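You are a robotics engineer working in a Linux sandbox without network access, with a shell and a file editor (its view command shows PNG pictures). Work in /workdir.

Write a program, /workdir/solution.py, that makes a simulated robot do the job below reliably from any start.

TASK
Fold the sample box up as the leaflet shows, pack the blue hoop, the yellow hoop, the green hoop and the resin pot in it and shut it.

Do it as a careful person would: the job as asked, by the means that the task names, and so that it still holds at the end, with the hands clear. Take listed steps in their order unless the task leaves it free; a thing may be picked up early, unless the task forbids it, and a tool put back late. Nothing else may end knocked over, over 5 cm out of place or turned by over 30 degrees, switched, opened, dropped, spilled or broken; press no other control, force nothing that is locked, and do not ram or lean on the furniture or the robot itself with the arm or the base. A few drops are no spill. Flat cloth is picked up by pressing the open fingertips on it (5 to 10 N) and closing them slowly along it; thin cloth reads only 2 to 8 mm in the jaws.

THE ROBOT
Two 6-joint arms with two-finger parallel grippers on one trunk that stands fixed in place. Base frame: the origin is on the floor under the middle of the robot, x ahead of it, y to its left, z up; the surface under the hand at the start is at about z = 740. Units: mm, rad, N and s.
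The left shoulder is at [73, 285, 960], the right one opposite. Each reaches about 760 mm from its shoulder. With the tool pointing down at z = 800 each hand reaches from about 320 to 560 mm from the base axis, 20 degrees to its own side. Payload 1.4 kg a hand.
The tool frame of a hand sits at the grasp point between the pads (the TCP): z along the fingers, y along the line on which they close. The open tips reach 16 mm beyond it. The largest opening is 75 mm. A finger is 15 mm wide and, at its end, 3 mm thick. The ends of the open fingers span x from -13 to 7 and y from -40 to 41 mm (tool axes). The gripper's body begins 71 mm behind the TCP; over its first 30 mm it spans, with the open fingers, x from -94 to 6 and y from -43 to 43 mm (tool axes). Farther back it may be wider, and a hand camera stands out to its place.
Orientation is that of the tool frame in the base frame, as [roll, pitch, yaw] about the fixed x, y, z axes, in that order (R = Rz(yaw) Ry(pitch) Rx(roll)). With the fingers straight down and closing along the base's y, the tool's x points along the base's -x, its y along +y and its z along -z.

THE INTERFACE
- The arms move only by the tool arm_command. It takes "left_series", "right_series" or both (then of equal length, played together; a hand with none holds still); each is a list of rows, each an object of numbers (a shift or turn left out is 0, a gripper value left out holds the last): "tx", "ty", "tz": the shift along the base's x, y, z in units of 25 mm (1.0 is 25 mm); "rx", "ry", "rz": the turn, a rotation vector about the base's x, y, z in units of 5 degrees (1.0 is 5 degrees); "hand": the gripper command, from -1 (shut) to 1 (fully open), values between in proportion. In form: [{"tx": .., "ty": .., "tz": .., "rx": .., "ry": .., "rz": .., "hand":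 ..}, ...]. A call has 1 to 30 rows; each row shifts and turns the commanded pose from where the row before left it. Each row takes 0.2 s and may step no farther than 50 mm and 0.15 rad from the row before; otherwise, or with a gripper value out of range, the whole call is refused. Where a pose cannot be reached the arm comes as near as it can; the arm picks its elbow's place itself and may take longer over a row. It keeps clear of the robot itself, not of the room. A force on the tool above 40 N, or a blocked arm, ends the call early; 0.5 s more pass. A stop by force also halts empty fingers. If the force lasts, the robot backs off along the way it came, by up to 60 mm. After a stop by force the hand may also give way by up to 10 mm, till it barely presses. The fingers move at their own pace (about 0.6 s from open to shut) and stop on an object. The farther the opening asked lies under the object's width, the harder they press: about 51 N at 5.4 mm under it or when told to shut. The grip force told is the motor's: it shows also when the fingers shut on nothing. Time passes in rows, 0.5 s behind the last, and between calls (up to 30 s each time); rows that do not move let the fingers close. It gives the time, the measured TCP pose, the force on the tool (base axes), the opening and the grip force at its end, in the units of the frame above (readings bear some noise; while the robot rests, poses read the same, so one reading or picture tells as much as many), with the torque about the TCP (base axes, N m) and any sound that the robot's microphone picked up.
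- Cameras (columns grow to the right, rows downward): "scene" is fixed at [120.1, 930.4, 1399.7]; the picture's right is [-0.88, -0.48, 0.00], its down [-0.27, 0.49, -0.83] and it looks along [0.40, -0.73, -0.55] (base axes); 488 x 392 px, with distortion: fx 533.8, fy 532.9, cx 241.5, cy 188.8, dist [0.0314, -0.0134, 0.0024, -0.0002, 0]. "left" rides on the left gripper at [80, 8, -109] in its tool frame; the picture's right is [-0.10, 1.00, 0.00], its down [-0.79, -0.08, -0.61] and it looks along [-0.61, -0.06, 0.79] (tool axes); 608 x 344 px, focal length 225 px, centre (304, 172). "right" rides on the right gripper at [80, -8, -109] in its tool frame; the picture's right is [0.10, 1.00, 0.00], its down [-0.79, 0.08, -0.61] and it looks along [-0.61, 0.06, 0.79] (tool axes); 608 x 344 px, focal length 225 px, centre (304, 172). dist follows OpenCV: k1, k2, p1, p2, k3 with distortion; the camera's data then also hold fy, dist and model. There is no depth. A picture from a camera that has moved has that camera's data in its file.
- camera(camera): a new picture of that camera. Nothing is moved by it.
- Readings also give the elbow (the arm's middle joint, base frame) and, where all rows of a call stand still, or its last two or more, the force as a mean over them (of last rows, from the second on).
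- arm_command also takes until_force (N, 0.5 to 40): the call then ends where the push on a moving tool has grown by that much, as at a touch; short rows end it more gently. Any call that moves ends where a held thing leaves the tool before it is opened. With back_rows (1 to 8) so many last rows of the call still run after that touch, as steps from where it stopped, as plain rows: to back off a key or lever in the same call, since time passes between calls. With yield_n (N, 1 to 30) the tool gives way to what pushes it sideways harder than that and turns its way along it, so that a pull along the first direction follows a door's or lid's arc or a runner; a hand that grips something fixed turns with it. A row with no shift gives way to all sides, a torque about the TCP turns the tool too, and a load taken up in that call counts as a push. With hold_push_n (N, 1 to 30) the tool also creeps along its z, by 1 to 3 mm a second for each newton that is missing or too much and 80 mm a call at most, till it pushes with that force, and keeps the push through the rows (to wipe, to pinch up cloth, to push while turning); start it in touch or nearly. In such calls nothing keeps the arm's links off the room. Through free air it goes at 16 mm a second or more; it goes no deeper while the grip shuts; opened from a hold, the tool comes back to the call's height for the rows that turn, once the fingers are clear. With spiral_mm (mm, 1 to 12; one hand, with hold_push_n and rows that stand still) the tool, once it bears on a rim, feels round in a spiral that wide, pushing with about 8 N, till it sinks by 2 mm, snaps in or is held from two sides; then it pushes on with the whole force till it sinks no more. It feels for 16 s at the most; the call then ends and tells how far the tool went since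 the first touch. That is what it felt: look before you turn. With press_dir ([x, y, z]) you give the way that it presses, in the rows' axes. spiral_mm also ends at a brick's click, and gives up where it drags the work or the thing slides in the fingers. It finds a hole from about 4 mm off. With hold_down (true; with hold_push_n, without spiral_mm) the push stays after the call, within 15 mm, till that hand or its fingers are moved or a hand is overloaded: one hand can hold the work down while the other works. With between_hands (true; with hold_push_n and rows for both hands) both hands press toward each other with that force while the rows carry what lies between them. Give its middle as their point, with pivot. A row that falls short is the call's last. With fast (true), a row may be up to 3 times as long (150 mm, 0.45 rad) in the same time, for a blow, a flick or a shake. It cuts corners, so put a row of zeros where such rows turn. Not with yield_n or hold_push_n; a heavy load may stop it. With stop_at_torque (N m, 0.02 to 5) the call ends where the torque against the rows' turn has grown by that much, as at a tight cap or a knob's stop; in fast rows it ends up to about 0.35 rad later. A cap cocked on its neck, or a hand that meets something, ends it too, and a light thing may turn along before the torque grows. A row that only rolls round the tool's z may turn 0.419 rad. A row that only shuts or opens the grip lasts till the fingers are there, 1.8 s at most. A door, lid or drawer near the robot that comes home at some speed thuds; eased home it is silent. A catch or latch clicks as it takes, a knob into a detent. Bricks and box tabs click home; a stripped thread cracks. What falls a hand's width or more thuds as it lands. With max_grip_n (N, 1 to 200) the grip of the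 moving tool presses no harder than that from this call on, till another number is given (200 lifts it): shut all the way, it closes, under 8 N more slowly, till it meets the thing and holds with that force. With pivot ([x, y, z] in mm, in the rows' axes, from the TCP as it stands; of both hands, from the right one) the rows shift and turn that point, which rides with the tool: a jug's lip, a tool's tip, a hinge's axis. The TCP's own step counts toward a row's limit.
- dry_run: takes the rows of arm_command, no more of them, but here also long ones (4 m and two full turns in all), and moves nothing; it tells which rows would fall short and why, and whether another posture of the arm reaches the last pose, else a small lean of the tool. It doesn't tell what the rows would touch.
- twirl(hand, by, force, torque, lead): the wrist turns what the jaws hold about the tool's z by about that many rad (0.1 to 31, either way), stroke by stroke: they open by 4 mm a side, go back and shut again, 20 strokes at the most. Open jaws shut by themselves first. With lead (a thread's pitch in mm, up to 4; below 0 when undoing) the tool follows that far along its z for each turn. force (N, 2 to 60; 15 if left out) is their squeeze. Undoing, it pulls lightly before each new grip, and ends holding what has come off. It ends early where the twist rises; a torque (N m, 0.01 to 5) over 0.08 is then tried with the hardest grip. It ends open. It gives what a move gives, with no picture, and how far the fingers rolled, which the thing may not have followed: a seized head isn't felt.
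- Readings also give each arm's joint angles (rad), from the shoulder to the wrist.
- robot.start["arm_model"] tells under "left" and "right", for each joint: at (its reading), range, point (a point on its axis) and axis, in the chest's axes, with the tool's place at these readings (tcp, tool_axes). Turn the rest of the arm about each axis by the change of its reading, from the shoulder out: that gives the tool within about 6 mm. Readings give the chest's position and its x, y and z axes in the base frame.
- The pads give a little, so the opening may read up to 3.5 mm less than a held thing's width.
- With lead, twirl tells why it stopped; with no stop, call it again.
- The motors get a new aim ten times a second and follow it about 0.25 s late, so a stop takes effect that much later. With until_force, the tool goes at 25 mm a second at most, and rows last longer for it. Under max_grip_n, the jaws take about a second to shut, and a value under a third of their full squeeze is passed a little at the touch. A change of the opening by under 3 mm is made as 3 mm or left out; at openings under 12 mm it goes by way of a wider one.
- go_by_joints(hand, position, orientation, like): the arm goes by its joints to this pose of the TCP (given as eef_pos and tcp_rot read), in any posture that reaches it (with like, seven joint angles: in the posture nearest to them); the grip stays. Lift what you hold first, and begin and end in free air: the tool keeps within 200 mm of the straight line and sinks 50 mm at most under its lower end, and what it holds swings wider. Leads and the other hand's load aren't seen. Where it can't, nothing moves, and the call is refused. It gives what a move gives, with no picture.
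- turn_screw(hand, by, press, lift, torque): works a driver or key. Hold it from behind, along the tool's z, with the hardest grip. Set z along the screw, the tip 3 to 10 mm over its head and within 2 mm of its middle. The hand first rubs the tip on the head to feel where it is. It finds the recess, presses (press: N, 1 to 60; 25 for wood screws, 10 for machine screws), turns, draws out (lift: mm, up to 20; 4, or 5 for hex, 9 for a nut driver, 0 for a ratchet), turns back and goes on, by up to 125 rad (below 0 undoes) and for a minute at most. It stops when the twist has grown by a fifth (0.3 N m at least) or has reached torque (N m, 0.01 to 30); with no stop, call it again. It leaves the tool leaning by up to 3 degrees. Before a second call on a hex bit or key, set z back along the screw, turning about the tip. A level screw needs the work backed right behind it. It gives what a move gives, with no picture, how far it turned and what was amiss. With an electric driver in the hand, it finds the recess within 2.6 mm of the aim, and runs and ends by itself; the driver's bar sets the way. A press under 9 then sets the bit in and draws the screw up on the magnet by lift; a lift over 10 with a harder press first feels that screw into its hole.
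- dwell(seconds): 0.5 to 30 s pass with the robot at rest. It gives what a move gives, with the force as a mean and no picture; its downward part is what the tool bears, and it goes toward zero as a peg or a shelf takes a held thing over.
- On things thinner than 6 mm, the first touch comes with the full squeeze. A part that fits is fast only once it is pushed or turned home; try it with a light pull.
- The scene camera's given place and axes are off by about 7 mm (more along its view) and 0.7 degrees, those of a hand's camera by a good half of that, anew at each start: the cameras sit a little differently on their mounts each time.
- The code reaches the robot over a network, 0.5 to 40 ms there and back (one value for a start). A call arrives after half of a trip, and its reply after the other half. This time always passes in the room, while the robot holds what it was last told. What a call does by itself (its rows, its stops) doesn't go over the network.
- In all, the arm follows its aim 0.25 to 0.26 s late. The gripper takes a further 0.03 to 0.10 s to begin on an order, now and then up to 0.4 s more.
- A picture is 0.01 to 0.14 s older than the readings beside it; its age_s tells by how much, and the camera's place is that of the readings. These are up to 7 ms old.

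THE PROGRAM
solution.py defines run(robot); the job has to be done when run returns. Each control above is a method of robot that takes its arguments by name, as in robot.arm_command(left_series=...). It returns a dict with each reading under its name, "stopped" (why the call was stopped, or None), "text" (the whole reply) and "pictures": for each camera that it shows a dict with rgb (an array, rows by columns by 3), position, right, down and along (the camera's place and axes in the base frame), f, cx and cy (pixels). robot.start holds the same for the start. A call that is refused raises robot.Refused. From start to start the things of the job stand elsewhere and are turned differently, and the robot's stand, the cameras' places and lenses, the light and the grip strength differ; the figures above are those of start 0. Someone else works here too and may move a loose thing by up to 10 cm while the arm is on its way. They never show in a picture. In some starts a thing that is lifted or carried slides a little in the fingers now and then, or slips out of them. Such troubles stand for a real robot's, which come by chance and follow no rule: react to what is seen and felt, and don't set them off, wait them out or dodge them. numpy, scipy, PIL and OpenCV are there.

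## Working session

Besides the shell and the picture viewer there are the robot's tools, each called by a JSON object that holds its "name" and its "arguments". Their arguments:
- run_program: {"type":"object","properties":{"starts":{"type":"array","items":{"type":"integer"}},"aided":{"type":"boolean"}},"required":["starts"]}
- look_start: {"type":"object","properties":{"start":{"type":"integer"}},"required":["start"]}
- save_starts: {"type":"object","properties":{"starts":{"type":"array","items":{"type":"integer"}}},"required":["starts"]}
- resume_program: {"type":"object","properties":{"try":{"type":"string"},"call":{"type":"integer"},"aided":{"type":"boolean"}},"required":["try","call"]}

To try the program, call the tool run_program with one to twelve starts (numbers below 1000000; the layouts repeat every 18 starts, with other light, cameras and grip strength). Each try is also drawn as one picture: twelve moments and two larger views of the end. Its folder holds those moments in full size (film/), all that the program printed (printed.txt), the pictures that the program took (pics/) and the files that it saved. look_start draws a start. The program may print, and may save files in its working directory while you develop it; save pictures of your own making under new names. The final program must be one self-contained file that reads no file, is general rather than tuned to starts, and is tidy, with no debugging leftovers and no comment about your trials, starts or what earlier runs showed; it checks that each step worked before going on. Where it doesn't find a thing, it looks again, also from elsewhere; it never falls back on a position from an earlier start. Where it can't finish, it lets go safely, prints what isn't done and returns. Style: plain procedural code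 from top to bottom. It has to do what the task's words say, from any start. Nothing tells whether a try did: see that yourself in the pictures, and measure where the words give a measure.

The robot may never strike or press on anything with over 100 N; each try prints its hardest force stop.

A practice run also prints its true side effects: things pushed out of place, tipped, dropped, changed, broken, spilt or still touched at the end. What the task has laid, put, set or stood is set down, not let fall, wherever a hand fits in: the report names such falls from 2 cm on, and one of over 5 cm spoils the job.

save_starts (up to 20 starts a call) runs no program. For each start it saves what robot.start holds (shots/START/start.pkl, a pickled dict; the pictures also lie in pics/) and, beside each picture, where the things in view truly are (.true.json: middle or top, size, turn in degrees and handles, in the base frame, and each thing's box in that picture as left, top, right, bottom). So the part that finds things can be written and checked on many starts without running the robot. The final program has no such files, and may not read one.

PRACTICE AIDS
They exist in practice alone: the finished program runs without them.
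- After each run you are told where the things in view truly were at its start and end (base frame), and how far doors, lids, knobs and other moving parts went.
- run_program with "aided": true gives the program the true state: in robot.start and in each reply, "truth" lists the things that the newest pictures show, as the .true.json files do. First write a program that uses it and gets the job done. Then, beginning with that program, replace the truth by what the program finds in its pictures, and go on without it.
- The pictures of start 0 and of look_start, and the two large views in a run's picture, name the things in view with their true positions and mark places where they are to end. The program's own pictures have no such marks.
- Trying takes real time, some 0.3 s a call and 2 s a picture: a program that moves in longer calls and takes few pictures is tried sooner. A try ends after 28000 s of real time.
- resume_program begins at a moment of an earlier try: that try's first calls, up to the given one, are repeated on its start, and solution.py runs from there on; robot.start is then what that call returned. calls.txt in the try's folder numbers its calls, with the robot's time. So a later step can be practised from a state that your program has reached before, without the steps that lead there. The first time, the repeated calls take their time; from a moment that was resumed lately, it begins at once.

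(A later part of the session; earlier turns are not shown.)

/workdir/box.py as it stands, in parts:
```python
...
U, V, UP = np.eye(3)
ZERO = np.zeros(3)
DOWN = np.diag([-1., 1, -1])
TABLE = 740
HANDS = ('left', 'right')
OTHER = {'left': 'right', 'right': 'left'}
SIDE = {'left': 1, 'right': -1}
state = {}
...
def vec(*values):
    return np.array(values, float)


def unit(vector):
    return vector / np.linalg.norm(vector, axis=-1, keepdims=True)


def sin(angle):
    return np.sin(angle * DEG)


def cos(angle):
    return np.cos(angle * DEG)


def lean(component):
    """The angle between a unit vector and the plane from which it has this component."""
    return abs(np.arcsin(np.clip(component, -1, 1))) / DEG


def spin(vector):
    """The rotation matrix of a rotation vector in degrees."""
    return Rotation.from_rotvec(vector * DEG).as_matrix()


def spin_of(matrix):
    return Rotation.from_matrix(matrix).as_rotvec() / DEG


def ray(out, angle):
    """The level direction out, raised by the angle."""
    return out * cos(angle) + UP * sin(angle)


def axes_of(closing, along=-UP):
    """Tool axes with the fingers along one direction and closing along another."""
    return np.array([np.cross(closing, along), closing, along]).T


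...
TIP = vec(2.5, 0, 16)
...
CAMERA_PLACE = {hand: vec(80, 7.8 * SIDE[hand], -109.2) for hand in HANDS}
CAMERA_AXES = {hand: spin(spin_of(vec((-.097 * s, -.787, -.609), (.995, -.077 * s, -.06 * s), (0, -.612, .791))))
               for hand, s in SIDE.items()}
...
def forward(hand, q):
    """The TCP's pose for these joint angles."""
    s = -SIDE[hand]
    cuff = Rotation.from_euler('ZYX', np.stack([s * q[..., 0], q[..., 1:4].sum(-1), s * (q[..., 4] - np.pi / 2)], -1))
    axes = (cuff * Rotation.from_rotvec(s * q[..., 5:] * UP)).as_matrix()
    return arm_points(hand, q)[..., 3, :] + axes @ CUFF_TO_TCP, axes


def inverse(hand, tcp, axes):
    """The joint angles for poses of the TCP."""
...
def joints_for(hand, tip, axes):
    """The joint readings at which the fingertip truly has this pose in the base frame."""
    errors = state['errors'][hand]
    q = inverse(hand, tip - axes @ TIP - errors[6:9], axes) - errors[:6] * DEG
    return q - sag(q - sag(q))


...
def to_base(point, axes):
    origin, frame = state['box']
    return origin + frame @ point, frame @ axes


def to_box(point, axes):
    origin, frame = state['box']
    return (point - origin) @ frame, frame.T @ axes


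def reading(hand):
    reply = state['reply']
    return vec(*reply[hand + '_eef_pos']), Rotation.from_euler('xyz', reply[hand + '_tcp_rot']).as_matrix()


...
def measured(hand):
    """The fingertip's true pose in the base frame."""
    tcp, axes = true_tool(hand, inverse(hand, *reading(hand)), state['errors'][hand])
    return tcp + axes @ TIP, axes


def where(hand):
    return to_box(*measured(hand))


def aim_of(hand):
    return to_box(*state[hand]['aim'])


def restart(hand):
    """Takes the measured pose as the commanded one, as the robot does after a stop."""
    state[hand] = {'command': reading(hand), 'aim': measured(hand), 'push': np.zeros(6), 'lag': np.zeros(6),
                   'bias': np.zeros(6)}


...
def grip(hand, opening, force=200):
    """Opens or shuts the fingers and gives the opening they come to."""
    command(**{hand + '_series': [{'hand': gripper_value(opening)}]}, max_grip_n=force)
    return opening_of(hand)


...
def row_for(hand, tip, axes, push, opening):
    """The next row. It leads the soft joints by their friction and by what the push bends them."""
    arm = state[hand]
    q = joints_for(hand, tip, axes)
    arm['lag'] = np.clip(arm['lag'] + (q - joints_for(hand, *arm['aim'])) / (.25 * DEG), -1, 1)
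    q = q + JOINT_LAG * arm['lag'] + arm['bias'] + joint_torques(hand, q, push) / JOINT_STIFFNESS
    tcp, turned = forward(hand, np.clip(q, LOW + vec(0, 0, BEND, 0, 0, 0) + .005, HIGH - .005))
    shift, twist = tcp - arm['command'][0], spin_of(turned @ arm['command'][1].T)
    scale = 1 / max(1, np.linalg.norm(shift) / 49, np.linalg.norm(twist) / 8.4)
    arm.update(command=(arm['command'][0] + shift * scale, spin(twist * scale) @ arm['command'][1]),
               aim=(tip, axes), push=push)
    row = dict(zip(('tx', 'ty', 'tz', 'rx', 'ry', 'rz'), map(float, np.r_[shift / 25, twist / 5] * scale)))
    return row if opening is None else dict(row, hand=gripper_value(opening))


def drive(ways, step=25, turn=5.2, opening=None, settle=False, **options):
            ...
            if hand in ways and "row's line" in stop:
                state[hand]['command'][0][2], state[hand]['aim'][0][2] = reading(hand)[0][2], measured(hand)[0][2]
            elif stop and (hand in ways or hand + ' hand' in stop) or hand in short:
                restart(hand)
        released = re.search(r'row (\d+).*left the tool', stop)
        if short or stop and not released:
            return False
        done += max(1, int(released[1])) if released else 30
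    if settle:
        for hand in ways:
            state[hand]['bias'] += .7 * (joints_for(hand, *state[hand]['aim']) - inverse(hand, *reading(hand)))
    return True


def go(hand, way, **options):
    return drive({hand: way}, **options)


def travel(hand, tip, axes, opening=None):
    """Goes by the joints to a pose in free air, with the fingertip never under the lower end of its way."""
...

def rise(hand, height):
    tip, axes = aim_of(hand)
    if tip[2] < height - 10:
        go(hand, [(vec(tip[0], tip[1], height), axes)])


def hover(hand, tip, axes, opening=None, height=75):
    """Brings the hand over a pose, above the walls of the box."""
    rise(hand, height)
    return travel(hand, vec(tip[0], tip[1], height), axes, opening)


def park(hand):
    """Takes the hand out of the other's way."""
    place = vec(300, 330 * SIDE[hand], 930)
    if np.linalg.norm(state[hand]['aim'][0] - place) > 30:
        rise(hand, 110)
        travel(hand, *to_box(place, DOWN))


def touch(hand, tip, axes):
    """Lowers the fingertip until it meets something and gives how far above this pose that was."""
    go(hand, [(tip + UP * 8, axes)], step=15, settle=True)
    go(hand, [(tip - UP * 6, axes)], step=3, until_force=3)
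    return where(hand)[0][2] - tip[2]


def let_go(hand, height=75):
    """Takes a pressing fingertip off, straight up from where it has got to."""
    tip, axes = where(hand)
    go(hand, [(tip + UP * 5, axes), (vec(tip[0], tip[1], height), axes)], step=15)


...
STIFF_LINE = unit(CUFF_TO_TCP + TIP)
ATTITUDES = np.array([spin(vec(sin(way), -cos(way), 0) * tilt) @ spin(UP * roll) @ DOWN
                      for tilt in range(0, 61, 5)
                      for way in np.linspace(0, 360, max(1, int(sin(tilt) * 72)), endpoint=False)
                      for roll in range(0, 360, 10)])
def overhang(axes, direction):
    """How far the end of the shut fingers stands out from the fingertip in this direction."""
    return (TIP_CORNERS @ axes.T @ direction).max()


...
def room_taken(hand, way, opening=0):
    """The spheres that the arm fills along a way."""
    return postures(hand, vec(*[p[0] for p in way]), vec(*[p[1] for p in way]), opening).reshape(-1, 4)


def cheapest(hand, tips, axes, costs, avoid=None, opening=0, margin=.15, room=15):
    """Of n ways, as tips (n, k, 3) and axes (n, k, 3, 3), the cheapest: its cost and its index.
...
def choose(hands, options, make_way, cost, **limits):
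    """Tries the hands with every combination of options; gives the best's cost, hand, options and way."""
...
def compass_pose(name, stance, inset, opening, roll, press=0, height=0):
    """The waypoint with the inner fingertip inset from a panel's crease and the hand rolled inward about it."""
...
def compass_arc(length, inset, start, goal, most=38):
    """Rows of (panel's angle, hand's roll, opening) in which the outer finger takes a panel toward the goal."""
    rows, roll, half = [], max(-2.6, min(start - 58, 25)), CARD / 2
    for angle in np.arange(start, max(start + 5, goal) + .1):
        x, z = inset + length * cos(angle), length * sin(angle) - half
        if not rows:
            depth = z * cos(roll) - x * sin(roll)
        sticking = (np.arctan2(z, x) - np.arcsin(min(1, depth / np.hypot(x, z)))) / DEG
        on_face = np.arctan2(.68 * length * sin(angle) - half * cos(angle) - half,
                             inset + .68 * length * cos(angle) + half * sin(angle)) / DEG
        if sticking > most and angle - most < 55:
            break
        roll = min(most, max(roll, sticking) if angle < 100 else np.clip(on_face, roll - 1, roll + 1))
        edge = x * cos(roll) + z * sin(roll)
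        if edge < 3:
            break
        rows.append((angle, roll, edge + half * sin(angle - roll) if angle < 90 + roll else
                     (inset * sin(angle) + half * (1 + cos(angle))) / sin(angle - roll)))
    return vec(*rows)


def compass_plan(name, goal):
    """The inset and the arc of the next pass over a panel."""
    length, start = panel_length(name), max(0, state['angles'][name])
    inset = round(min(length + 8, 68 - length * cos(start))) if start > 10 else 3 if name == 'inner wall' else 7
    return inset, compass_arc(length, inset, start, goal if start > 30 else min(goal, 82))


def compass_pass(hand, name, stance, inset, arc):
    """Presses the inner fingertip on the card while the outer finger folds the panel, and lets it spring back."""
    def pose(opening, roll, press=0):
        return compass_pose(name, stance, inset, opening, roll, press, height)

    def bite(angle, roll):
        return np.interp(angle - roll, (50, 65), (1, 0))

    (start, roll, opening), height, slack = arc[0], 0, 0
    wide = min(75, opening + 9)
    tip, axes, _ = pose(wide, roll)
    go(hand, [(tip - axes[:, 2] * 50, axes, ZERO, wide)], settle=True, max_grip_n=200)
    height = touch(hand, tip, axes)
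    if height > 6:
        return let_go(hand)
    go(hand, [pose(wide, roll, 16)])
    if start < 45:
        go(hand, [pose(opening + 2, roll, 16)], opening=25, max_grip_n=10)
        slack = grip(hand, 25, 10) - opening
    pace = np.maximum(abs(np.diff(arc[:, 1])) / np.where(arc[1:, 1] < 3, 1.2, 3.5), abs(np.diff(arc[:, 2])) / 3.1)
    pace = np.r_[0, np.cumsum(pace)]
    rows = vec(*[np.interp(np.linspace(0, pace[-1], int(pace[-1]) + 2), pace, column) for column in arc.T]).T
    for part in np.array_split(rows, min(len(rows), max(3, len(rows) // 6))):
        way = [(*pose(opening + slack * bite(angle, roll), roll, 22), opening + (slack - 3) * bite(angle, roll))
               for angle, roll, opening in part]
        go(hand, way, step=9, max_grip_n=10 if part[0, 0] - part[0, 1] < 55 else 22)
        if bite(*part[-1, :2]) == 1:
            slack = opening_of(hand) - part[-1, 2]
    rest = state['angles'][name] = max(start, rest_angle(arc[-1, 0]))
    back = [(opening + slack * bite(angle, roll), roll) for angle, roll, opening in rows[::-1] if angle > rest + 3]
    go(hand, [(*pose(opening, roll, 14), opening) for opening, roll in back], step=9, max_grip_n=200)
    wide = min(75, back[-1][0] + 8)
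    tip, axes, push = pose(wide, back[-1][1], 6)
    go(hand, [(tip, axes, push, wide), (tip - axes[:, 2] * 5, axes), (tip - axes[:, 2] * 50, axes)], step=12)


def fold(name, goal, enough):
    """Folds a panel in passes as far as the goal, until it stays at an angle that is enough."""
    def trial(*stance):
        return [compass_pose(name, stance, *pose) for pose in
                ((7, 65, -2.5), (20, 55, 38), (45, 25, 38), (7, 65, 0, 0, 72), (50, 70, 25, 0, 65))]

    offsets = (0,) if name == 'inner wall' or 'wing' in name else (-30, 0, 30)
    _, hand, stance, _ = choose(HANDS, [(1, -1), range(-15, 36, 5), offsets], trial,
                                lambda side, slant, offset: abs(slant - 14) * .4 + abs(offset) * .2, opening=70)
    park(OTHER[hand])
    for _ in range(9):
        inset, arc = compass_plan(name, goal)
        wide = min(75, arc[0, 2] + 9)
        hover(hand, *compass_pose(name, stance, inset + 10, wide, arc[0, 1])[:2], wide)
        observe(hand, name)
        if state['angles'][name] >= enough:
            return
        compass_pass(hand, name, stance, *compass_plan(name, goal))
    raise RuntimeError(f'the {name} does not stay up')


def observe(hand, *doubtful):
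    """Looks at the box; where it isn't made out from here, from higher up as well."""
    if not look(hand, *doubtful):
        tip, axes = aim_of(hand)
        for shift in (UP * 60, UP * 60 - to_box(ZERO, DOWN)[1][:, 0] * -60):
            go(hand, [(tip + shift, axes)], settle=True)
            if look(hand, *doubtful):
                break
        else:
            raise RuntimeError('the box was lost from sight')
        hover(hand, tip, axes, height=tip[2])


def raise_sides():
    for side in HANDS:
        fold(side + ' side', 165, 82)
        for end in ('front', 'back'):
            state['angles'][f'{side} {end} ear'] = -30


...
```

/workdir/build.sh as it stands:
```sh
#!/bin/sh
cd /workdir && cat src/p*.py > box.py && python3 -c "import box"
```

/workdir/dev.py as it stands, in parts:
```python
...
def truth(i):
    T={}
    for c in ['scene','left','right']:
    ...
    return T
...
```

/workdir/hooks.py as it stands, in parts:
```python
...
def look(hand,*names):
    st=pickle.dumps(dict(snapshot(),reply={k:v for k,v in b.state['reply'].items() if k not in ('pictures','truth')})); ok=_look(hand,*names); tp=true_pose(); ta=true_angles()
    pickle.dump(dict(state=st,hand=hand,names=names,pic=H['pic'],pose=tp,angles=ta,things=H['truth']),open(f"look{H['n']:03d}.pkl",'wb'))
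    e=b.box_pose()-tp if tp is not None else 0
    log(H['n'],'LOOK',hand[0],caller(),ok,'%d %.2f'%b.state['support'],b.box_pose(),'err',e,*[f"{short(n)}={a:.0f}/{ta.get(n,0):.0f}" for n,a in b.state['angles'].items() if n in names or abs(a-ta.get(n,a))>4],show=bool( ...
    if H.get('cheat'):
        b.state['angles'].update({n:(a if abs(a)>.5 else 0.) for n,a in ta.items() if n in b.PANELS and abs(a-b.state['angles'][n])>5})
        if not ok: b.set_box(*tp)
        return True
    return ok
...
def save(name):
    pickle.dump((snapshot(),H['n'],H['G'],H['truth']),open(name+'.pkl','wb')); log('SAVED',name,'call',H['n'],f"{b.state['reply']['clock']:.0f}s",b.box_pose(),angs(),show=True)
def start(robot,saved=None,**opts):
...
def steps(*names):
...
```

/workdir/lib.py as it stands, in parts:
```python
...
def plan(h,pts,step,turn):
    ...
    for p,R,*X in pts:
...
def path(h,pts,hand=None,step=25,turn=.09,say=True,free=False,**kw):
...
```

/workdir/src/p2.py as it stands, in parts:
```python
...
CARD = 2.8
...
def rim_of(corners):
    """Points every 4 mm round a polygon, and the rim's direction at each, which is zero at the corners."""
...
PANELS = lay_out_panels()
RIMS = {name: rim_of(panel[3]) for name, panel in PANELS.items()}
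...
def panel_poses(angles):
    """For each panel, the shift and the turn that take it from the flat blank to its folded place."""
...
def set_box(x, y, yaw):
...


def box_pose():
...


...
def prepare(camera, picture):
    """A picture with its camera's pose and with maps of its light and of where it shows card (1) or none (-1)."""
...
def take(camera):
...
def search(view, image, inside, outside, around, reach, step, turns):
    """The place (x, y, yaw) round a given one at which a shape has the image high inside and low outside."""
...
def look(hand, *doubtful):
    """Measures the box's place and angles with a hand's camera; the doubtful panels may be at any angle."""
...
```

```bash
cd /workdir && python3 - <<'EOF'
s=open('src/p1.py').read()
s=s.replace("""    state[hand] = {'command': reading(hand), 'aim': measured(hand), 'push': np.zeros(6), 'lag': np.zeros(6),
                   'bias': np.zeros(6)}
""","""    state[hand] = {'command': reading(hand), 'aim': measured(hand), 'push': np.zeros(6), 'lag': np.zeros(6)}
""")
s=s.replace(" + arm['bias']","")
s=s.replace("""    if settle:
        for hand in ways:
            state[hand]['bias'] += .7 * (joints_for(hand, *state[hand]['aim']) - inverse(hand, *reading(hand)))
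""","""    for hand in ways if settle else ():
        wanted, read, told = forward(hand, joints_for(hand, *state[hand]['aim'])), reading(hand), state[hand]['command']
        state[hand]['command'] = (told[0] + .7 * (read[0] - wanted[0]),
                                  spin(.7 * spin_of(read[1] @ wanted[1].T)) @ told[1])
""")
open('src/p1.py','w').write(s)
s=open('src/p2.py').read()
s+='''

def viewpoint(hands, target, distance):
    """The hand and its pose from which the camera best looks down on a point, ahead of the fingers."""
    plans = []
    for hand in hands:
        sights = ATTITUDES @ CAMERA_AXES[hand] @ unit(vec(0, -.3, 1))
        tips = target - distance * sights - ATTITUDES @ (CAMERA_PLACE[hand] - TIP)
        costs = 90 - lean(sights[:, 2]) + 8 * np.linalg.norm(ATTITUDES - aim_of(hand)[1], axis=(1, 2))
        cost, index = cheapest(hand, tips[:, None], ATTITUDES[:, None], costs, margin=.1)
        plans.append((cost, hand, tips[index], ATTITUDES[index]))
    return min(plans, key=lambda plan: plan[0])[1:]


def view_from_above(hand, target, distance):
    _, tip, axes = viewpoint([hand], target, distance)
    rise(hand, min(tip[2], 90))
    travel(hand, tip, axes)


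def observe(hand, *doubtful):
    """Looks at the box from where the hand is and, where that isn't enough, from elsewhere."""
    if look(hand, *doubtful):
        return
    for target, distance in ((U * 20, 330), (U * 70, 400), (-U * 30, 400)):
        view_from_above(hand, target, distance)
        if look(hand, *doubtful):
            return
    raise RuntimeError('the box was lost from sight')


BOARD = vec(80, 85, 8)


def match_board(view, around, reach, step, turns):
    """The place of the grey board in a picture, near a given one."""
    grey = np.clip((.76 - view['light']) / .08, -1, 1) * (view['light'] > .36)
    grey = np.where(view['card'] > .5, -1, grey).astype(np.float32)
    square = rim_of(vec((-80, -80, 0), (-80, 80, 0), (80, 80, 0), (80, -80, 0)))[0][::4] / 80
    inside, outside = (square * (BOARD + margin) + UP * BOARD[2] for margin in (-2 - step * .7, 2 + step * .7))
    return search(view, grey, inside, outside, around, reach, step, turns)


def find_board():
    """Finds the board with the things, to the right of the blank, so that the box can be kept clear of it."""
    board = box_pose() * (1, 1, 0) - (0, 270, 0)
    for reach, step, turns in ((180, 12, np.arange(0, 90, 9)), (60, 6, np.arange(0, 180, 6))):
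        view_from_above('right', to_box(vec(*board[:2], TABLE), DOWN)[0], 380)
        view = take('right')
        board = match_board(view, board, reach, step, turns)
    state['board'] = match_board(view, board, 8, 2, np.arange(-4, 5, 2))
'''
open('src/p2.py','w').write(s)
s=open('src/p3.py').read()
s=s.replace("rows, roll, half = [], max(-2.6, min(start - 58, 25)), CARD / 2","rows, roll, half = [], np.interp(start, (40, 55), (-2.6, 3)), CARD / 2")
s=s.replace("""        roll = min(most, max(roll, sticking) if angle < 100 else np.clip(on_face, roll - 1, roll + 1))
""","""        if rows and angle < 100:
            roll = min(most, max(roll, sticking, min(roll + 2, angle - 60)))
        elif rows:
            roll = min(most, np.clip(on_face, roll - 1, roll + 1))
""")
s=s.replace("""    inset = round(min(length + 8, 68 - length * cos(start))) if start > 10 else 3 if name == 'inner wall' else 7
    return inset, compass_arc(length, inset, start, goal if start > 30 else min(goal, 82))
""","""    inset = min(length + 6, 67 - length * cos(start)) if start > 10 else 3 if name == 'inner wall' else 7
    return inset, compass_arc(length, inset, start, min(goal, 82 if start < 30 else 132 if inset < length - 9 else 180))
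""")
s=s.replace("""        way = [(*pose(opening + slack * bite(angle, roll), roll, 22), opening + (slack - 3) * bite(angle, roll))
               for angle, roll, opening in part]
""","""        way = [(*pose(opening + slack * bite(angle, roll), roll, np.interp(angle, (125, 145), (19, heavy))),
                opening + (slack - 3) * bite(angle, roll)) for angle, roll, opening in part]
""")
s=s.replace("""    wide = min(75, opening + 9)
    tip, axes, _ = pose(wide, roll)
    go(hand, [(tip - axes[:, 2] * 50, axes, ZERO, wide)], settle=True, max_grip_n=200)
""","""    wide, heavy = min(75, opening + 9), 28 if 'side' in name else 19
    tip, axes, _ = pose(wide, roll)
    travel(hand, tip - axes[:, 2] * 55, axes, wide)
""")
s=s.replace("pose(wide, roll, 16)","pose(wide, roll, 13)").replace("pose(opening + 2, roll, 16)","pose(opening + 2, roll, 13)").replace("pose(opening, roll, 14)","pose(opening, roll, 12)")
s=s.replace("""        inset, arc = compass_plan(name, goal)
        wide = min(75, arc[0, 2] + 9)
        hover(hand, *compass_pose(name, stance, inset + 10, wide, arc[0, 1])[:2], wide)
""","""        hover(hand, *compass_pose(name, stance, 70, 75, 5)[:2], 75, 150)
""")
s=s.replace("(50, 70, 25, 0, 65))]","(70, 75, 5, 0, 145))]")
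i,j=s.index("def observe"),s.index("def raise_sides")
s=s[:i]+s[j:]
s=s.replace("""        fold(side + ' side', 165, 82)
        for end in ('front', 'back'):
            state['angles'][f'{side} {end} ear'] = -30
""","""        fold(side + ' side', 162, 82)
""")
s=s.replace("""        observe(hand, name)
""","""        observe(hand, name, *[ear for ear in PANELS if PANELS[ear][0] == name and state['angles'][name] > 70])
""")
open('src/p3.py','w').write(s)
s=open('src/p1.py').read()
s=s.replace("    rise(hand, height)\n    return travel","    rise(hand, min(height, 75))\n    return travel").replace("if tip[2] < height - 10:","if tip[2] < height - 20:")
open('src/p1.py','w').write(s)
EOF
cat > src/p4.py <<'EOF'


# ---------------------------------------------------------------- sliding the box

def rim_points():
    poses = panel_poses(state['angles'])
    return np.vstack([poses[name][0] + points @ poses[name][1].T for name, (points, _) in RIMS.items()])


def route(*places):
    """Places (x, y, yaw) in small steps from where the box is through the given ones."""
    stops = [box_pose()]
    for place in places:
        stops += list(np.linspace(stops[-1], place, 2 + int((abs(place - stops[-1]) / (25, 25, 10)).max()))[1:])
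    return stops


def board_gap(place, points):
    """How far these points of the box are from the board with the box at this place."""
    x, y, yaw = state['board']
    local = (vec(place[0] - x, place[1] - y, 0) + points @ spin(UP * place[2]).T) @ spin(UP * yaw)
    return np.linalg.norm(np.maximum(abs(local) - BOARD, 0)[:, :2], axis=1).min()


def clear_route(nearest, *places):
    """The route through places (x, yaw), at the least y from the nearest on that keeps the box off the board."""
    points = rim_points()
    room = min(18, board_gap(box_pose(), points) - 1)
    for y in range(nearest, 300, 5):
        stops = route(*[vec(x, y, yaw) for x, yaw in places])
        if min(board_gap(stop, points) for stop in stops) >= room:
            return stops
    raise RuntimeError('there is no room to slide the box')


def carry(stops):
    """Pinches a side wall and slides the box along a route."""
    def pinch_way(side, u, flip, slant):
        tip, axes = vec(u, side * 86.5, 29), spin(V * slant) @ axes_of(V * flip)
        way = [(shift + turn @ tip, turn @ axes) for shift, turn in moves]
        return [(tip + UP * 50, axes), *way, (way[-1][0] + UP * 50, way[-1][1])]

    moves = [(to_box(vec(x, y, TABLE), DOWN)[0], spin(UP * (yaw - stops[0][2]))) for x, y, yaw in stops]
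    _, hand, _, way = choose(HANDS, [(1, -1), (-25, 0, 25), (1, -1), range(-30, 31, 10)], pinch_way,
                             lambda side, u, flip, slant: abs(slant) * .3 + abs(u) * .1, opening=36)
    park(OTHER[hand])
    hover(hand, *way[0], 40)
    go(hand, way[1:2], step=15)
    grip(hand, 0, 15)
    go(hand, way[2:-1], step=20, turn=7, settle=True)
    grip(hand, 36)
    go(hand, way[-1:])
    set_box(*stops[-1])
    view_from_above(hand, U * 30, 330)
    observe(hand)


def slide_box(nearest, *places):
    """Brings the box to the last of the places (x, yaw), by way of the others while it has yet to turn."""
    for _ in range(4):
        stops = clear_route(nearest, *(places if abs(box_pose()[2] - places[-1][1]) > 25 else places[-1:]))
        if (abs(stops[-1] - stops[0]) < (12, 20, 5)).all():
            return
        carry(stops)
    raise RuntimeError('the box could not be brought within reach')


def bring_front_within_reach():
    state['first x'] = box_pose()[0]
    slide_box(70, (max(415, state['first x'] - 55), -20))


def bring_lid_within_reach():
    near = max(280, state['first x'] - 70)
    slide_box(-20, (near, 10), (near, 70), (max(365, state['first x'] - 80), 90))


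# ---------------------------------------------------------------- the ears

def ear_frame(side, end, angle):
    """With a side at this angle: its ear's foot, and the ways up its crease, on along the side and inward."""
    return vec(end * 65.7, side * 86.5, CARD / 2), ray(V * side, angle), U * end, ray(V * side, angle + 90)


def twist_way(side, end, start, flip, slant, stop):
    """The way in which an ear, pinched by its faces, is turned inward with its side held upright."""
    way = []
    for angle in np.linspace(start, stop, 9):
        foot, up, flat, inward = ear_frame(side, end, np.interp(angle, (-5, 20), (90, 84)))
        out = flat * cos(angle) + inward * sin(angle)
        axes = spin(np.cross(out, up) * slant) @ axes_of(flip * np.cross(up, out), -up)
        way.append((foot + 22 * up + out * (38 + .3 * slant + 5 * axes[:, 0] @ out), axes))
    return way


def sweep_point(side, end, flip, slant, angle, opening, clear=0):
    """The waypoint with one open finger on the back of an ear and the other inside the side wall."""
    wall = 91 if clear < 0 else np.interp(angle, (20, 60, 120, 165), (84, 78, 80, 91))
    foot, up, flat, inward = ear_frame(side, end, wall)
    axes = spin(np.cross(U, up) * slant) @ axes_of(flip * inward, -up)
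    blade = vec(*[(x, y * flip, -back) for back in (0, 15 / cos(slant)) for x in (-4.5 - .95 * back, 4)
                  for y in (-1, 1 + .2 * back)]) @ axes.T
    blade -= np.outer(blade @ up, up)
    out, normal = flat * cos(angle) + inward * sin(angle), inward * cos(angle) - flat * sin(angle)
    weights = np.exp(blade @ (normal - .5 * out * (angle < 45)) / 2)
    contact = weights @ blade / weights.sum()
    tip = foot + 30 * up + 38 * out - contact - normal * (CARD / 2 + clear + ((blade - contact) @ normal).max())
    push = normal * angle / 50 if angle <= 120 else -flat * 3 * sin(angle)
    return tip - inward * (opening / 2 + 1), axes, push * (clear == 0), opening


def twist_ear(name, side, end):
    start = state['angles'][name]
    _, hand, _, way = choose(HANDS, [(1, -1), range(-20, 31, 5), (60, 70, 80, 90)],
                             lambda *options: twist_way(side, end, start, *options),
                             lambda flip, slant, stop: abs(slant) * .3 + (90 - stop) * .4, opening=50)
    park(OTHER[hand])
    tip, axes = way[0]
    hover(hand, tip - axes[:, 2] * 45, axes, 50)
    go(hand, [(tip - axes[:, 2] * 40, axes), (tip, axes)], step=15, settle=True)
    grip(hand, 0, 25)
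    go(hand, way[1:] + way[-2:-5:-1], step=6)
    grip(hand, 40)
    go(hand, [(way[-4][0] + UP * 55, way[-4][1])])
    state['angles'][name] = 38
    return hand


def sweep_ear(name, side, end):
    def trial(*stance):
        way = [sweep_point(side, end, *stance, angle, 56) for angle in (0, 90, 160)]
        return way + [(way[0][0] + UP * 45, way[0][1])]

    _, hand, stance, _ = choose(HANDS, [(1, -1), range(-10, 36, 5)], trial,
                                lambda flip, slant: abs(slant - (24 if end < 0 else 10)) * .5, opening=56)
    park(OTHER[hand])
    tip, axes = sweep_point(side, end, *stance, 0, 56, 3)[:2]
    hover(hand, tip - axes[:, 2] * 40, axes, 56)
    go(hand, [(tip - axes[:, 2] * 35, axes), (tip, axes)], step=15, settle=True)
    go(hand, [sweep_point(side, end, *stance, angle, 56) for angle in range(15, 106, 15)], step=6)
    go(hand, [sweep_point(side, end, *stance, *step) for step in
              ((120, 45), (135, 36), (150, 27), (165, 17), (172, 12))], step=4)
    way = [sweep_point(side, end, *stance, *step, -.1) for step in
           ((150, 25), (135, 33), (120, 39), (100, 44), (70, 44))]
    go(hand, way, step=6)
    go(hand, [(way[-1][0] + UP * 45, axes)], step=15)
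    state['angles'][name] = 86
    return hand


def fold_ears():
    for (side, sign), (end, way) in itertools.product(SIDE.items(), (('back', 1), ('front', -1))):
        name = f'{side} {end} ear'
        for _ in range(5):
            hand = (twist_ear if state['angles'][name] < 20 else sweep_ear)(name, sign, way)
            view_from_above(hand, vec(way * 30, 0, 0), 310)
            observe(hand, name)
            if state['angles'][name] > 72:
                break
        else:
            raise RuntimeError(f'the {name} does not stay folded')
EOF
cat > src/p5.py <<'EOF'


# ---------------------------------------------------------------- the front wall

def across(flip, slant, tilt):
    """Tool axes that close along u, with the fingers slanted toward v and tilted toward u."""
    return spin(-V * tilt) @ spin(U * slant) @ axes_of(U * flip)


def inner_wall_point(front, total, reach):
    """A point of the inner wall, which stands at the total angle while the front wall is at its own."""
    return vec(-69.1, 0, CARD / 2) + 47.9 * ray(-U, front) + 6.8 * ray(-U, .75 * front + .25 * total) \
        + reach * ray(-U, total)


def roll_way(start, v, flip, slant):
    """The way in which one finger lifts the inner wall and the front wall, and both close over them."""
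    def edge(angle, clear=0):
        depth = np.interp(angle, (50, 76), (min(14, (47.5 * sin(start) - overhang(axes, -UP) - 2) / -axes[2, 2]), 10))
        point = inner_wall_point(0, angle, 50.5 if 29 < abs(v) < 66 else 47.5)
        return point + V * v + depth * axes[:, 2] - U * (overhang(axes, U) + .2 * depth + 1 + clear)

    axes = across(flip, slant, 24)
    way = [(edge(start, 10) - axes[:, 2] * 15, axes, ZERO, 0), (edge(start, 10), axes, ZERO, 0)]
    way += [(edge(angle), axes, U * 3, 0) for angle in np.linspace(start, 76, 8)]
    for front, total, tilt, opening in (
            (8, 84, 24, 0), (16, 94, 20, 20), (30, 110, 14, 42), (50, 125, 8, 55), (70, 143, 3, 55), (87, 162, 0, 55),
            (93, 175, 0, 55), (94, 186, 0, 55), (94, 198, 0, 52), (92, 214, 0, 45), (90, 230, 0, 35), (90, 245, 0, 26),
            (90, 257, 0, 19)):
        axes, normal = across(flip, slant, tilt), ray(-U, total + 90)
        finger = inner_wall_point(front, total, 36) + V * v - normal * (CARD / 2 + overhang(axes, normal)
                                                                       - abs(axes[:, 1] @ normal))
        way.append((finger - flip * axes[:, 1] * (opening / 2 + 1), axes, normal * 2.5 * (total < 200), opening))
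    return way


def pressing_pose(hand, spots, costs, avoid):
    """The cost and the pose with which the shut fingers best press down on one of the spots."""
    costs = costs + .5 * (90 - lean(ATTITUDES[:, 2] @ STIFF_LINE))
    (cost, index), spot = min((cheapest(hand, vec(spot, spot + UP * 30), ATTITUDES[:, None], costs, avoid,
                                        margin=.2, room=22), tuple(spot)) for spot in spots)
    return cost, (spot + UP * overhang(ATTITUDES[index], -UP), ATTITUDES[index])


def press(hand, tip, axes, force, height=75):
    """Sets the shut fingers on a spot and leaves them pressing there."""
    hover(hand, tip, axes, 0, height)
    touch(hand, tip, axes)
    go(hand, [(*aim_of(hand), -UP * force)])


def plan_roll():
    """The hand that rolls the front wall, its way, and the pose in which the other presses on the wall's crest."""
    plans = []
    upright = lean(ATTITUDES[:, 0, 2]) + .2 * lean(ATTITUDES[:, 1, 2]) + .15 * lean(ATTITUDES[:, 1, 0])
    for hand, v in itertools.product(HANDS, (-55, -20, 20, 55)):
        cost, _, stance, way = choose([hand], [[v], (1, -1), range(-30, 31, 10)],
                                      lambda *options: roll_way(state['angles']['inner wall'], *options),
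                                      lambda v, flip, slant: abs(slant) * .3, opening=50)
        if cost < 500:
            pinching = room_taken(hand, [(vec(-65, v, 22), way[-1][1])], 9)
            spots = [vec(-62.8, -np.sign(v) * far, 53) for far in (45, 70)]
            more, pose = pressing_pose(OTHER[hand], spots, upright, pinching)
            plans.append((cost + more, hand, stance, pose))
    if not plans:
        raise RuntimeError('the front wall is out of reach')
    return min(plans, key=lambda plan: plan[0])[1:]


def lift_inner_wall():
    fold('inner wall', 82, 26)


def roll_front_wall():
    hand, stance, crest = state['roll'] = plan_roll()
    helper, way = OTHER[hand], roll_way(state['angles']['inner wall'], *stance)
    walls = np.array([(*to_base(point, DOWN)[0], 0) for point in rim_points()[::2] if point[2] > 30])
    spots = [vec(u, -np.sign(stance[0]) * v, CARD) for u in (0, 30) for v in (20, 45)]
    _, pose = pressing_pose(helper, spots, 0, np.vstack([room_taken(hand, way[1::3], 50), walls]))
    hover(hand, *way[0][:2], 0)
    press(helper, *pose, 24)
    go(hand, way[:1], settle=True)
    go(hand, way[1:2], settle=True)
    for part in (way[2:10], way[10:14], way[14:17], way[17:20], way[20:]):
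        go(hand, part, step=5)
    grip(hand, 0, 40)
    grip(hand, 0, 10)
    let_go(helper)


def lock_front_wall():
    hand, stance, crest = state['roll']
    helper, clicks = OTHER[hand], state['clicks']
    press(helper, *crest, 18)
    tip, axes = aim_of(helper)
    go(helper, [(tip, axes, -UP * 26)])
    grip(hand, 22)
    for force in (29, 32, 35):
        if state['clicks'] == clicks:
            go(helper, [(tip, axes, -UP * force)])
    state['angles'].update({'front wall': 90, 'wall top': 90, 'inner wall': 90})
EOF
./build.sh; cat > /tmp/t.py <<'EOF'
import sys,time; sys.path.insert(0,'/workdir')
import numpy as np; np.set_printoptions(precision=0,suppress=True,linewidth=160)
import box as b; from dev import start,truth
for i in range(18):
    s=start(i); b.state.update(reply=s,errors={h:np.zeros(15) for h in b.HANDS},white={},angles=dict(b.FLAT)); T=truth(i); B=T['sample board']; tb=np.r_[B['centre'][:2],B['yaw']]
    b.set_box(*T['sample box']['centre'][:2],T['sample box']['yaw']+90); b.state['board']=tb
    v=b.prepare('right',s['pictures']['right']); m=b.match_board(v,b.box_pose()*(1,1,0)-(0,270,0),180,12,np.arange(0,90,9)); e=m-tb; e[2]=(e[2]+45)%90-45
    g=b.board_gap(b.box_pose(),b.rim_points()); p0=b.box_pose()
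    b.state['angles'].update({'left side':85,'right side':85}); r1=b.clear_route(70,(max(415,p0[0]-55),-20)); b.set_box(*r1[-1])
    b.state['angles'].update({n:90 for n in b.PANELS if 'ear' in n or n in('front wall','wall top','inner wall')}); near=max(280,p0[0]-70)
    r2=b.clear_route(-20,(near,10),(near,70),(max(365,p0[0]-80),90))
    print(i,p0,'board',tb,'err',e,'gap %.0f'%g,r1[-1],r2[-1])
EOF
python3 /tmp/t.py
```

```text
0 [375.  17.  10.] board [ 381. -246.  169.] err [-6. -7.  2.] gap 19 [415.  70. -20.] [365. -15.  90.]Traceback (most recent call last):
  File "/tmp/t.py", line 5, in <module>
    s=start(i); b.state.update(reply=s,errors={h:np.zeros(15) for h in b.HANDS},white={},angles=dict(b.FLAT)); T=truth(i); B=T['sample board']; tb=np.r_[B['centre'][:2],B['yaw']]
                                                                                                                             ~^^^^^^^^^^^^^^^^
KeyError: 'sample board'
```

```bash
cd /workdir && cat > feas.py <<'EOF'
import sys,time; sys.path.insert(0,'/workdir')
import numpy as np; np.set_printoptions(precision=0,suppress=True,linewidth=200)
import box as b; from dev import start,truth
BC=[(381,-246),(510,-149),(272,-108),(477,-133),(398,-266),(393,-204),(343,-105),(423,-158),(536,-150),(478,-152),(340,-183),(292,-243),(327,-152),(397,-114),(393,-197),(337,-176),(493,-180),(400,-258)]
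out=[]; ch=b.choose
def choose(*a,**k): r=ch(*a,**k); out.append(f'{r[1][0].upper()}{r[0]:.0f}'); return r
b.choose=choose
class Done(Exception): pass
def stop(*a,**k): raise Done
b.park=stop
def tryit(f,*a):
    try: f(*a)
    except Done: pass
for i in [int(x) for x in sys.argv[1:]] or range(18):
    s=start(i); b.state.update(reply=s,errors={h:np.zeros(15) for h in b.HANDS},white={},angles=dict(b.FLAT)); T=truth(i); out.clear()
    b.set_box(*T['sample box']['centre'][:2],T['sample box']['yaw']+90)
    v=b.prepare('right',s['pictures']['right']); m=b.match_board(v,b.box_pose()*(1,1,0)-(0,270,0),180,12,np.arange(0,90,9)); e=m[:2]-BC[i]
    yaw=[t['yaw'] for n,t in T.items() if 'hoop' in n or 'board' in n or 'pot' in n]; b.state['board']=np.r_[BC[i],yaw[0] if yaw else m[2]]
    g=b.board_gap(b.box_pose(),b.rim_points()); p0=b.box_pose(); t=time.time()
    for n in ('left side','right side'): tryit(b.fold,n,160,80)
    b.state['angles'].update({'left side':85,'right side':85}); r1=b.clear_route(70,(max(415,p0[0]-55),-20)); out.append('c'); tryit(b.carry,r1); b.set_box(*r1[-1]); out.append('e')
    for side in (1,-1):
        for end in (1,-1):
            b.state['angles']['x']=-20; tryit(b.twist_ear,'x',side,end); tryit(b.sweep_ear,'x',side,end)
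    b.state['angles'].pop('x'); out.append('i'); tryit(b.fold,'inner wall',82,26); b.state['angles']['inner wall']=30
    n=len(out); pp=b.pressing_pose; cs=[]
    def spy(*a): r=pp(*a); cs.append(r[0]); return r
    b.pressing_pose=spy; h,st,cr=b.plan_roll(); b.pressing_pose=pp; cc=[int(x[1:]) for x in out[n:]]; del out[n:]; out.append(f'roll {h[0]}{st} {min(a+c for a,c in zip([x for x in cc if x<500],cs)):.0f}')
    b.state['angles'].update({n:90 for n in b.PANELS if 'ear' in n or n in('front wall','wall top','inner wall')}); near=max(280,p0[0]-70)
    r2=b.clear_route(-20,(near,10),(near,70),(max(365,p0[0]-80),90)); out.append('c'); tryit(b.carry,r2); b.set_box(*r2[-1]); out.append('w')
    for n in ('left lid wing','right lid wing','lid flap'): tryit(b.fold,n,160,80)
    print(i,'e',e,'gap %.0f'%g,r1[-1][:2],r2[-1][:2],*out,f'{time.time()-t:.0f}s',flush=True)
EOF
python3 feas.py
```

```text
0 e [-6. -7.] gap 19 [415.  70.] [365. -15.] R2 R0 c L0 e L3 L2 L0 L0 R2 R0 L0 L10 i R2 roll l(55, -1, -10) 20 c R2 w L0 L0 L0 3s
1 e [-18. -18.] gap 87 [415. 125.] [365.  50.] L0 L0 c L0 e L3 L2 L0 L0 L3 R0 L0 L10 i R4 roll l(55, -1, -10) 18 c R6 w L0 L0 L0 3s
2 e [15. -4.] gap 34 [415.  70.] [365. 120.] L0 L0 c L0 e L3 L2 L0 L0 R2 R0 L0 L10 i R2 roll l(55, -1, -10) 20 c L0 w L0 L0 L0 4s
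3 e [  3. -11.] gap 72 [415. 165.] [376.  65.] L0 L0 c L0 e L2 L2 L0 L0 L2 R0 L0 L10 i L3 roll l(55, -1, -10) 18 c R8 w L0 L0 L0 2s
4 e [ -6. -13.] gap 52 [415.  70.] [365. -20.] L0 L0 c L0 e L3 L2 L0 L0 R2 R0 L0 L10 i R2 roll l(55, -1, -10) 20 c R2 w L0 L0 L0 4s
5 e [ 3. -9.] gap 24 [415.  70.] [365.  20.] L0 L0 c L0 e L3 L2 L0 L0 R2 R0 L0 L10 i R2 roll l(55, -1, -10) 20 c R5 w L0 L0 L0 3s
6 e [-13.  -9.] gap 87 [415. 100.] [365. 110.] L10 L8 c L0 e L3 L2 L0 L0 R3 R0 L0 L10 i R4 roll l(55, -1, -10) 18 c L2 w L0 L0 L0 3s
7 e [ 0. -2.] gap 121 [415.  90.] [365.  50.] L0 L0 c L0 e L3 L2 L0 L0 R2 R0 L0 L10 i R2 roll l(55, -1, -10) 18 c R6 w L0 L0 L0 3s
8 e [-51.  -1.] gap 152 [418. 165.] [393.  65.] L0 L0 c L0 e L2 L2 L0 L0 L2 R0 L0 L10 i L6 roll l(55, -1, 0) 22 c R9 w L0 L0 L0 2s
9 e [-1. 12.] gap 34 [415. 145.] [365.  60.] L0 L0 c L0 e L2 L2 L0 L0 L3 R0 L0 L10 i R6 roll l(55, -1, -10) 18 c R6 w L0 L0 L0 3s
10 e [15. -3.] gap 61 [415.  70.] [365.  25.] L0 L0 c L0 e L3 L2 L0 L0 R2 R0 L0 L10 i R2 roll l(55, -1, -10) 20 c R8 w L0 L0 L0 3s
11 e [ 19. -12.] gap 62 [415.  70.] [365. -15.] L0 L0 c L0 e L3 L2 L0 L0 R2 R0 L0 L10 i R2 roll l(55, -1, -10) 20 c R2 w L0 L0 L0 4s
12 e [13.  3.] gap 87 [415.  70.] [365.  75.] L2 L0 c L0 e L3 L2 L0 L0 R2 R0 L0 L10 i R2 roll l(55, -1, -10) 20 c R14 w L0 L0 L0 4s
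13 e [-6. -7.] gap 8 [415. 120.] [371. 110.] L0 L0 c L0 e L3 L2 L0 L0 R4 R0 L0 L10 i R4 roll l(55, -1, -10) 18 c L2 w L0 L0 L0 3s
14 e [18.  5.] gap 26 [415.  70.] [379.  50.] L0 L0 c L0 e L3 L2 L0 L0 R2 R0 L0 L10 i R2 roll l(55, -1, -10) 20 c R8 w L0 L0 L0 3s
15 e [3. 3.] gap 20 [415.  70.] [365.  55.] L0 L0 c L0 e L3 L2 L0 L0 R2 R0 L0 L10 i R2 roll l(55, -1, -10) 20 c R12 w L0 L0 L0 4s
16 e [  2. -48.] gap 65 [440.  75.] [415.  60.] L0 L2 c L0 e L4 L5 L0 L0 R3 R0 L0 L7 i R4 roll l(55, -1, 0) 21 c R12 w L16 L0 L0 4s
17 e [-4. -9.] gap 64 [415.  70.] [365. -20.] L0 L0 c L0 e L3 L2 L0 L0 R2 R0 L0 L10 i R2 roll l(55, -1, -10) 20 c R2 w L0 L0 L0 3s
```

```bash
cd /workdir && sed -i "s/log('SAVED',name,'call',H\['n'\],/log('SAVED',name,'call',H['n'],time.strftime('%H:%M'),/" hooks.py && sed -i "s/show=bool(names) or not ok)/show=not ok or abs(np.max(abs(e)))>3 or any(abs(b.state['angles'][n]-ta.get(n,0))>6 for n in names))/" hooks.py && cat > solution.py <<'EOF'
import sys; sys.path.insert(0,'/workdir')
from hooks import *
def run(robot):
    start(robot,cheat=True)
    steps('find_blank','find_board','raise_sides','bring_front_within_reach','fold_ears','lift_inner_wall','roll_front_wall','lock_front_wall')
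EOF
```

```text
(no output)
```

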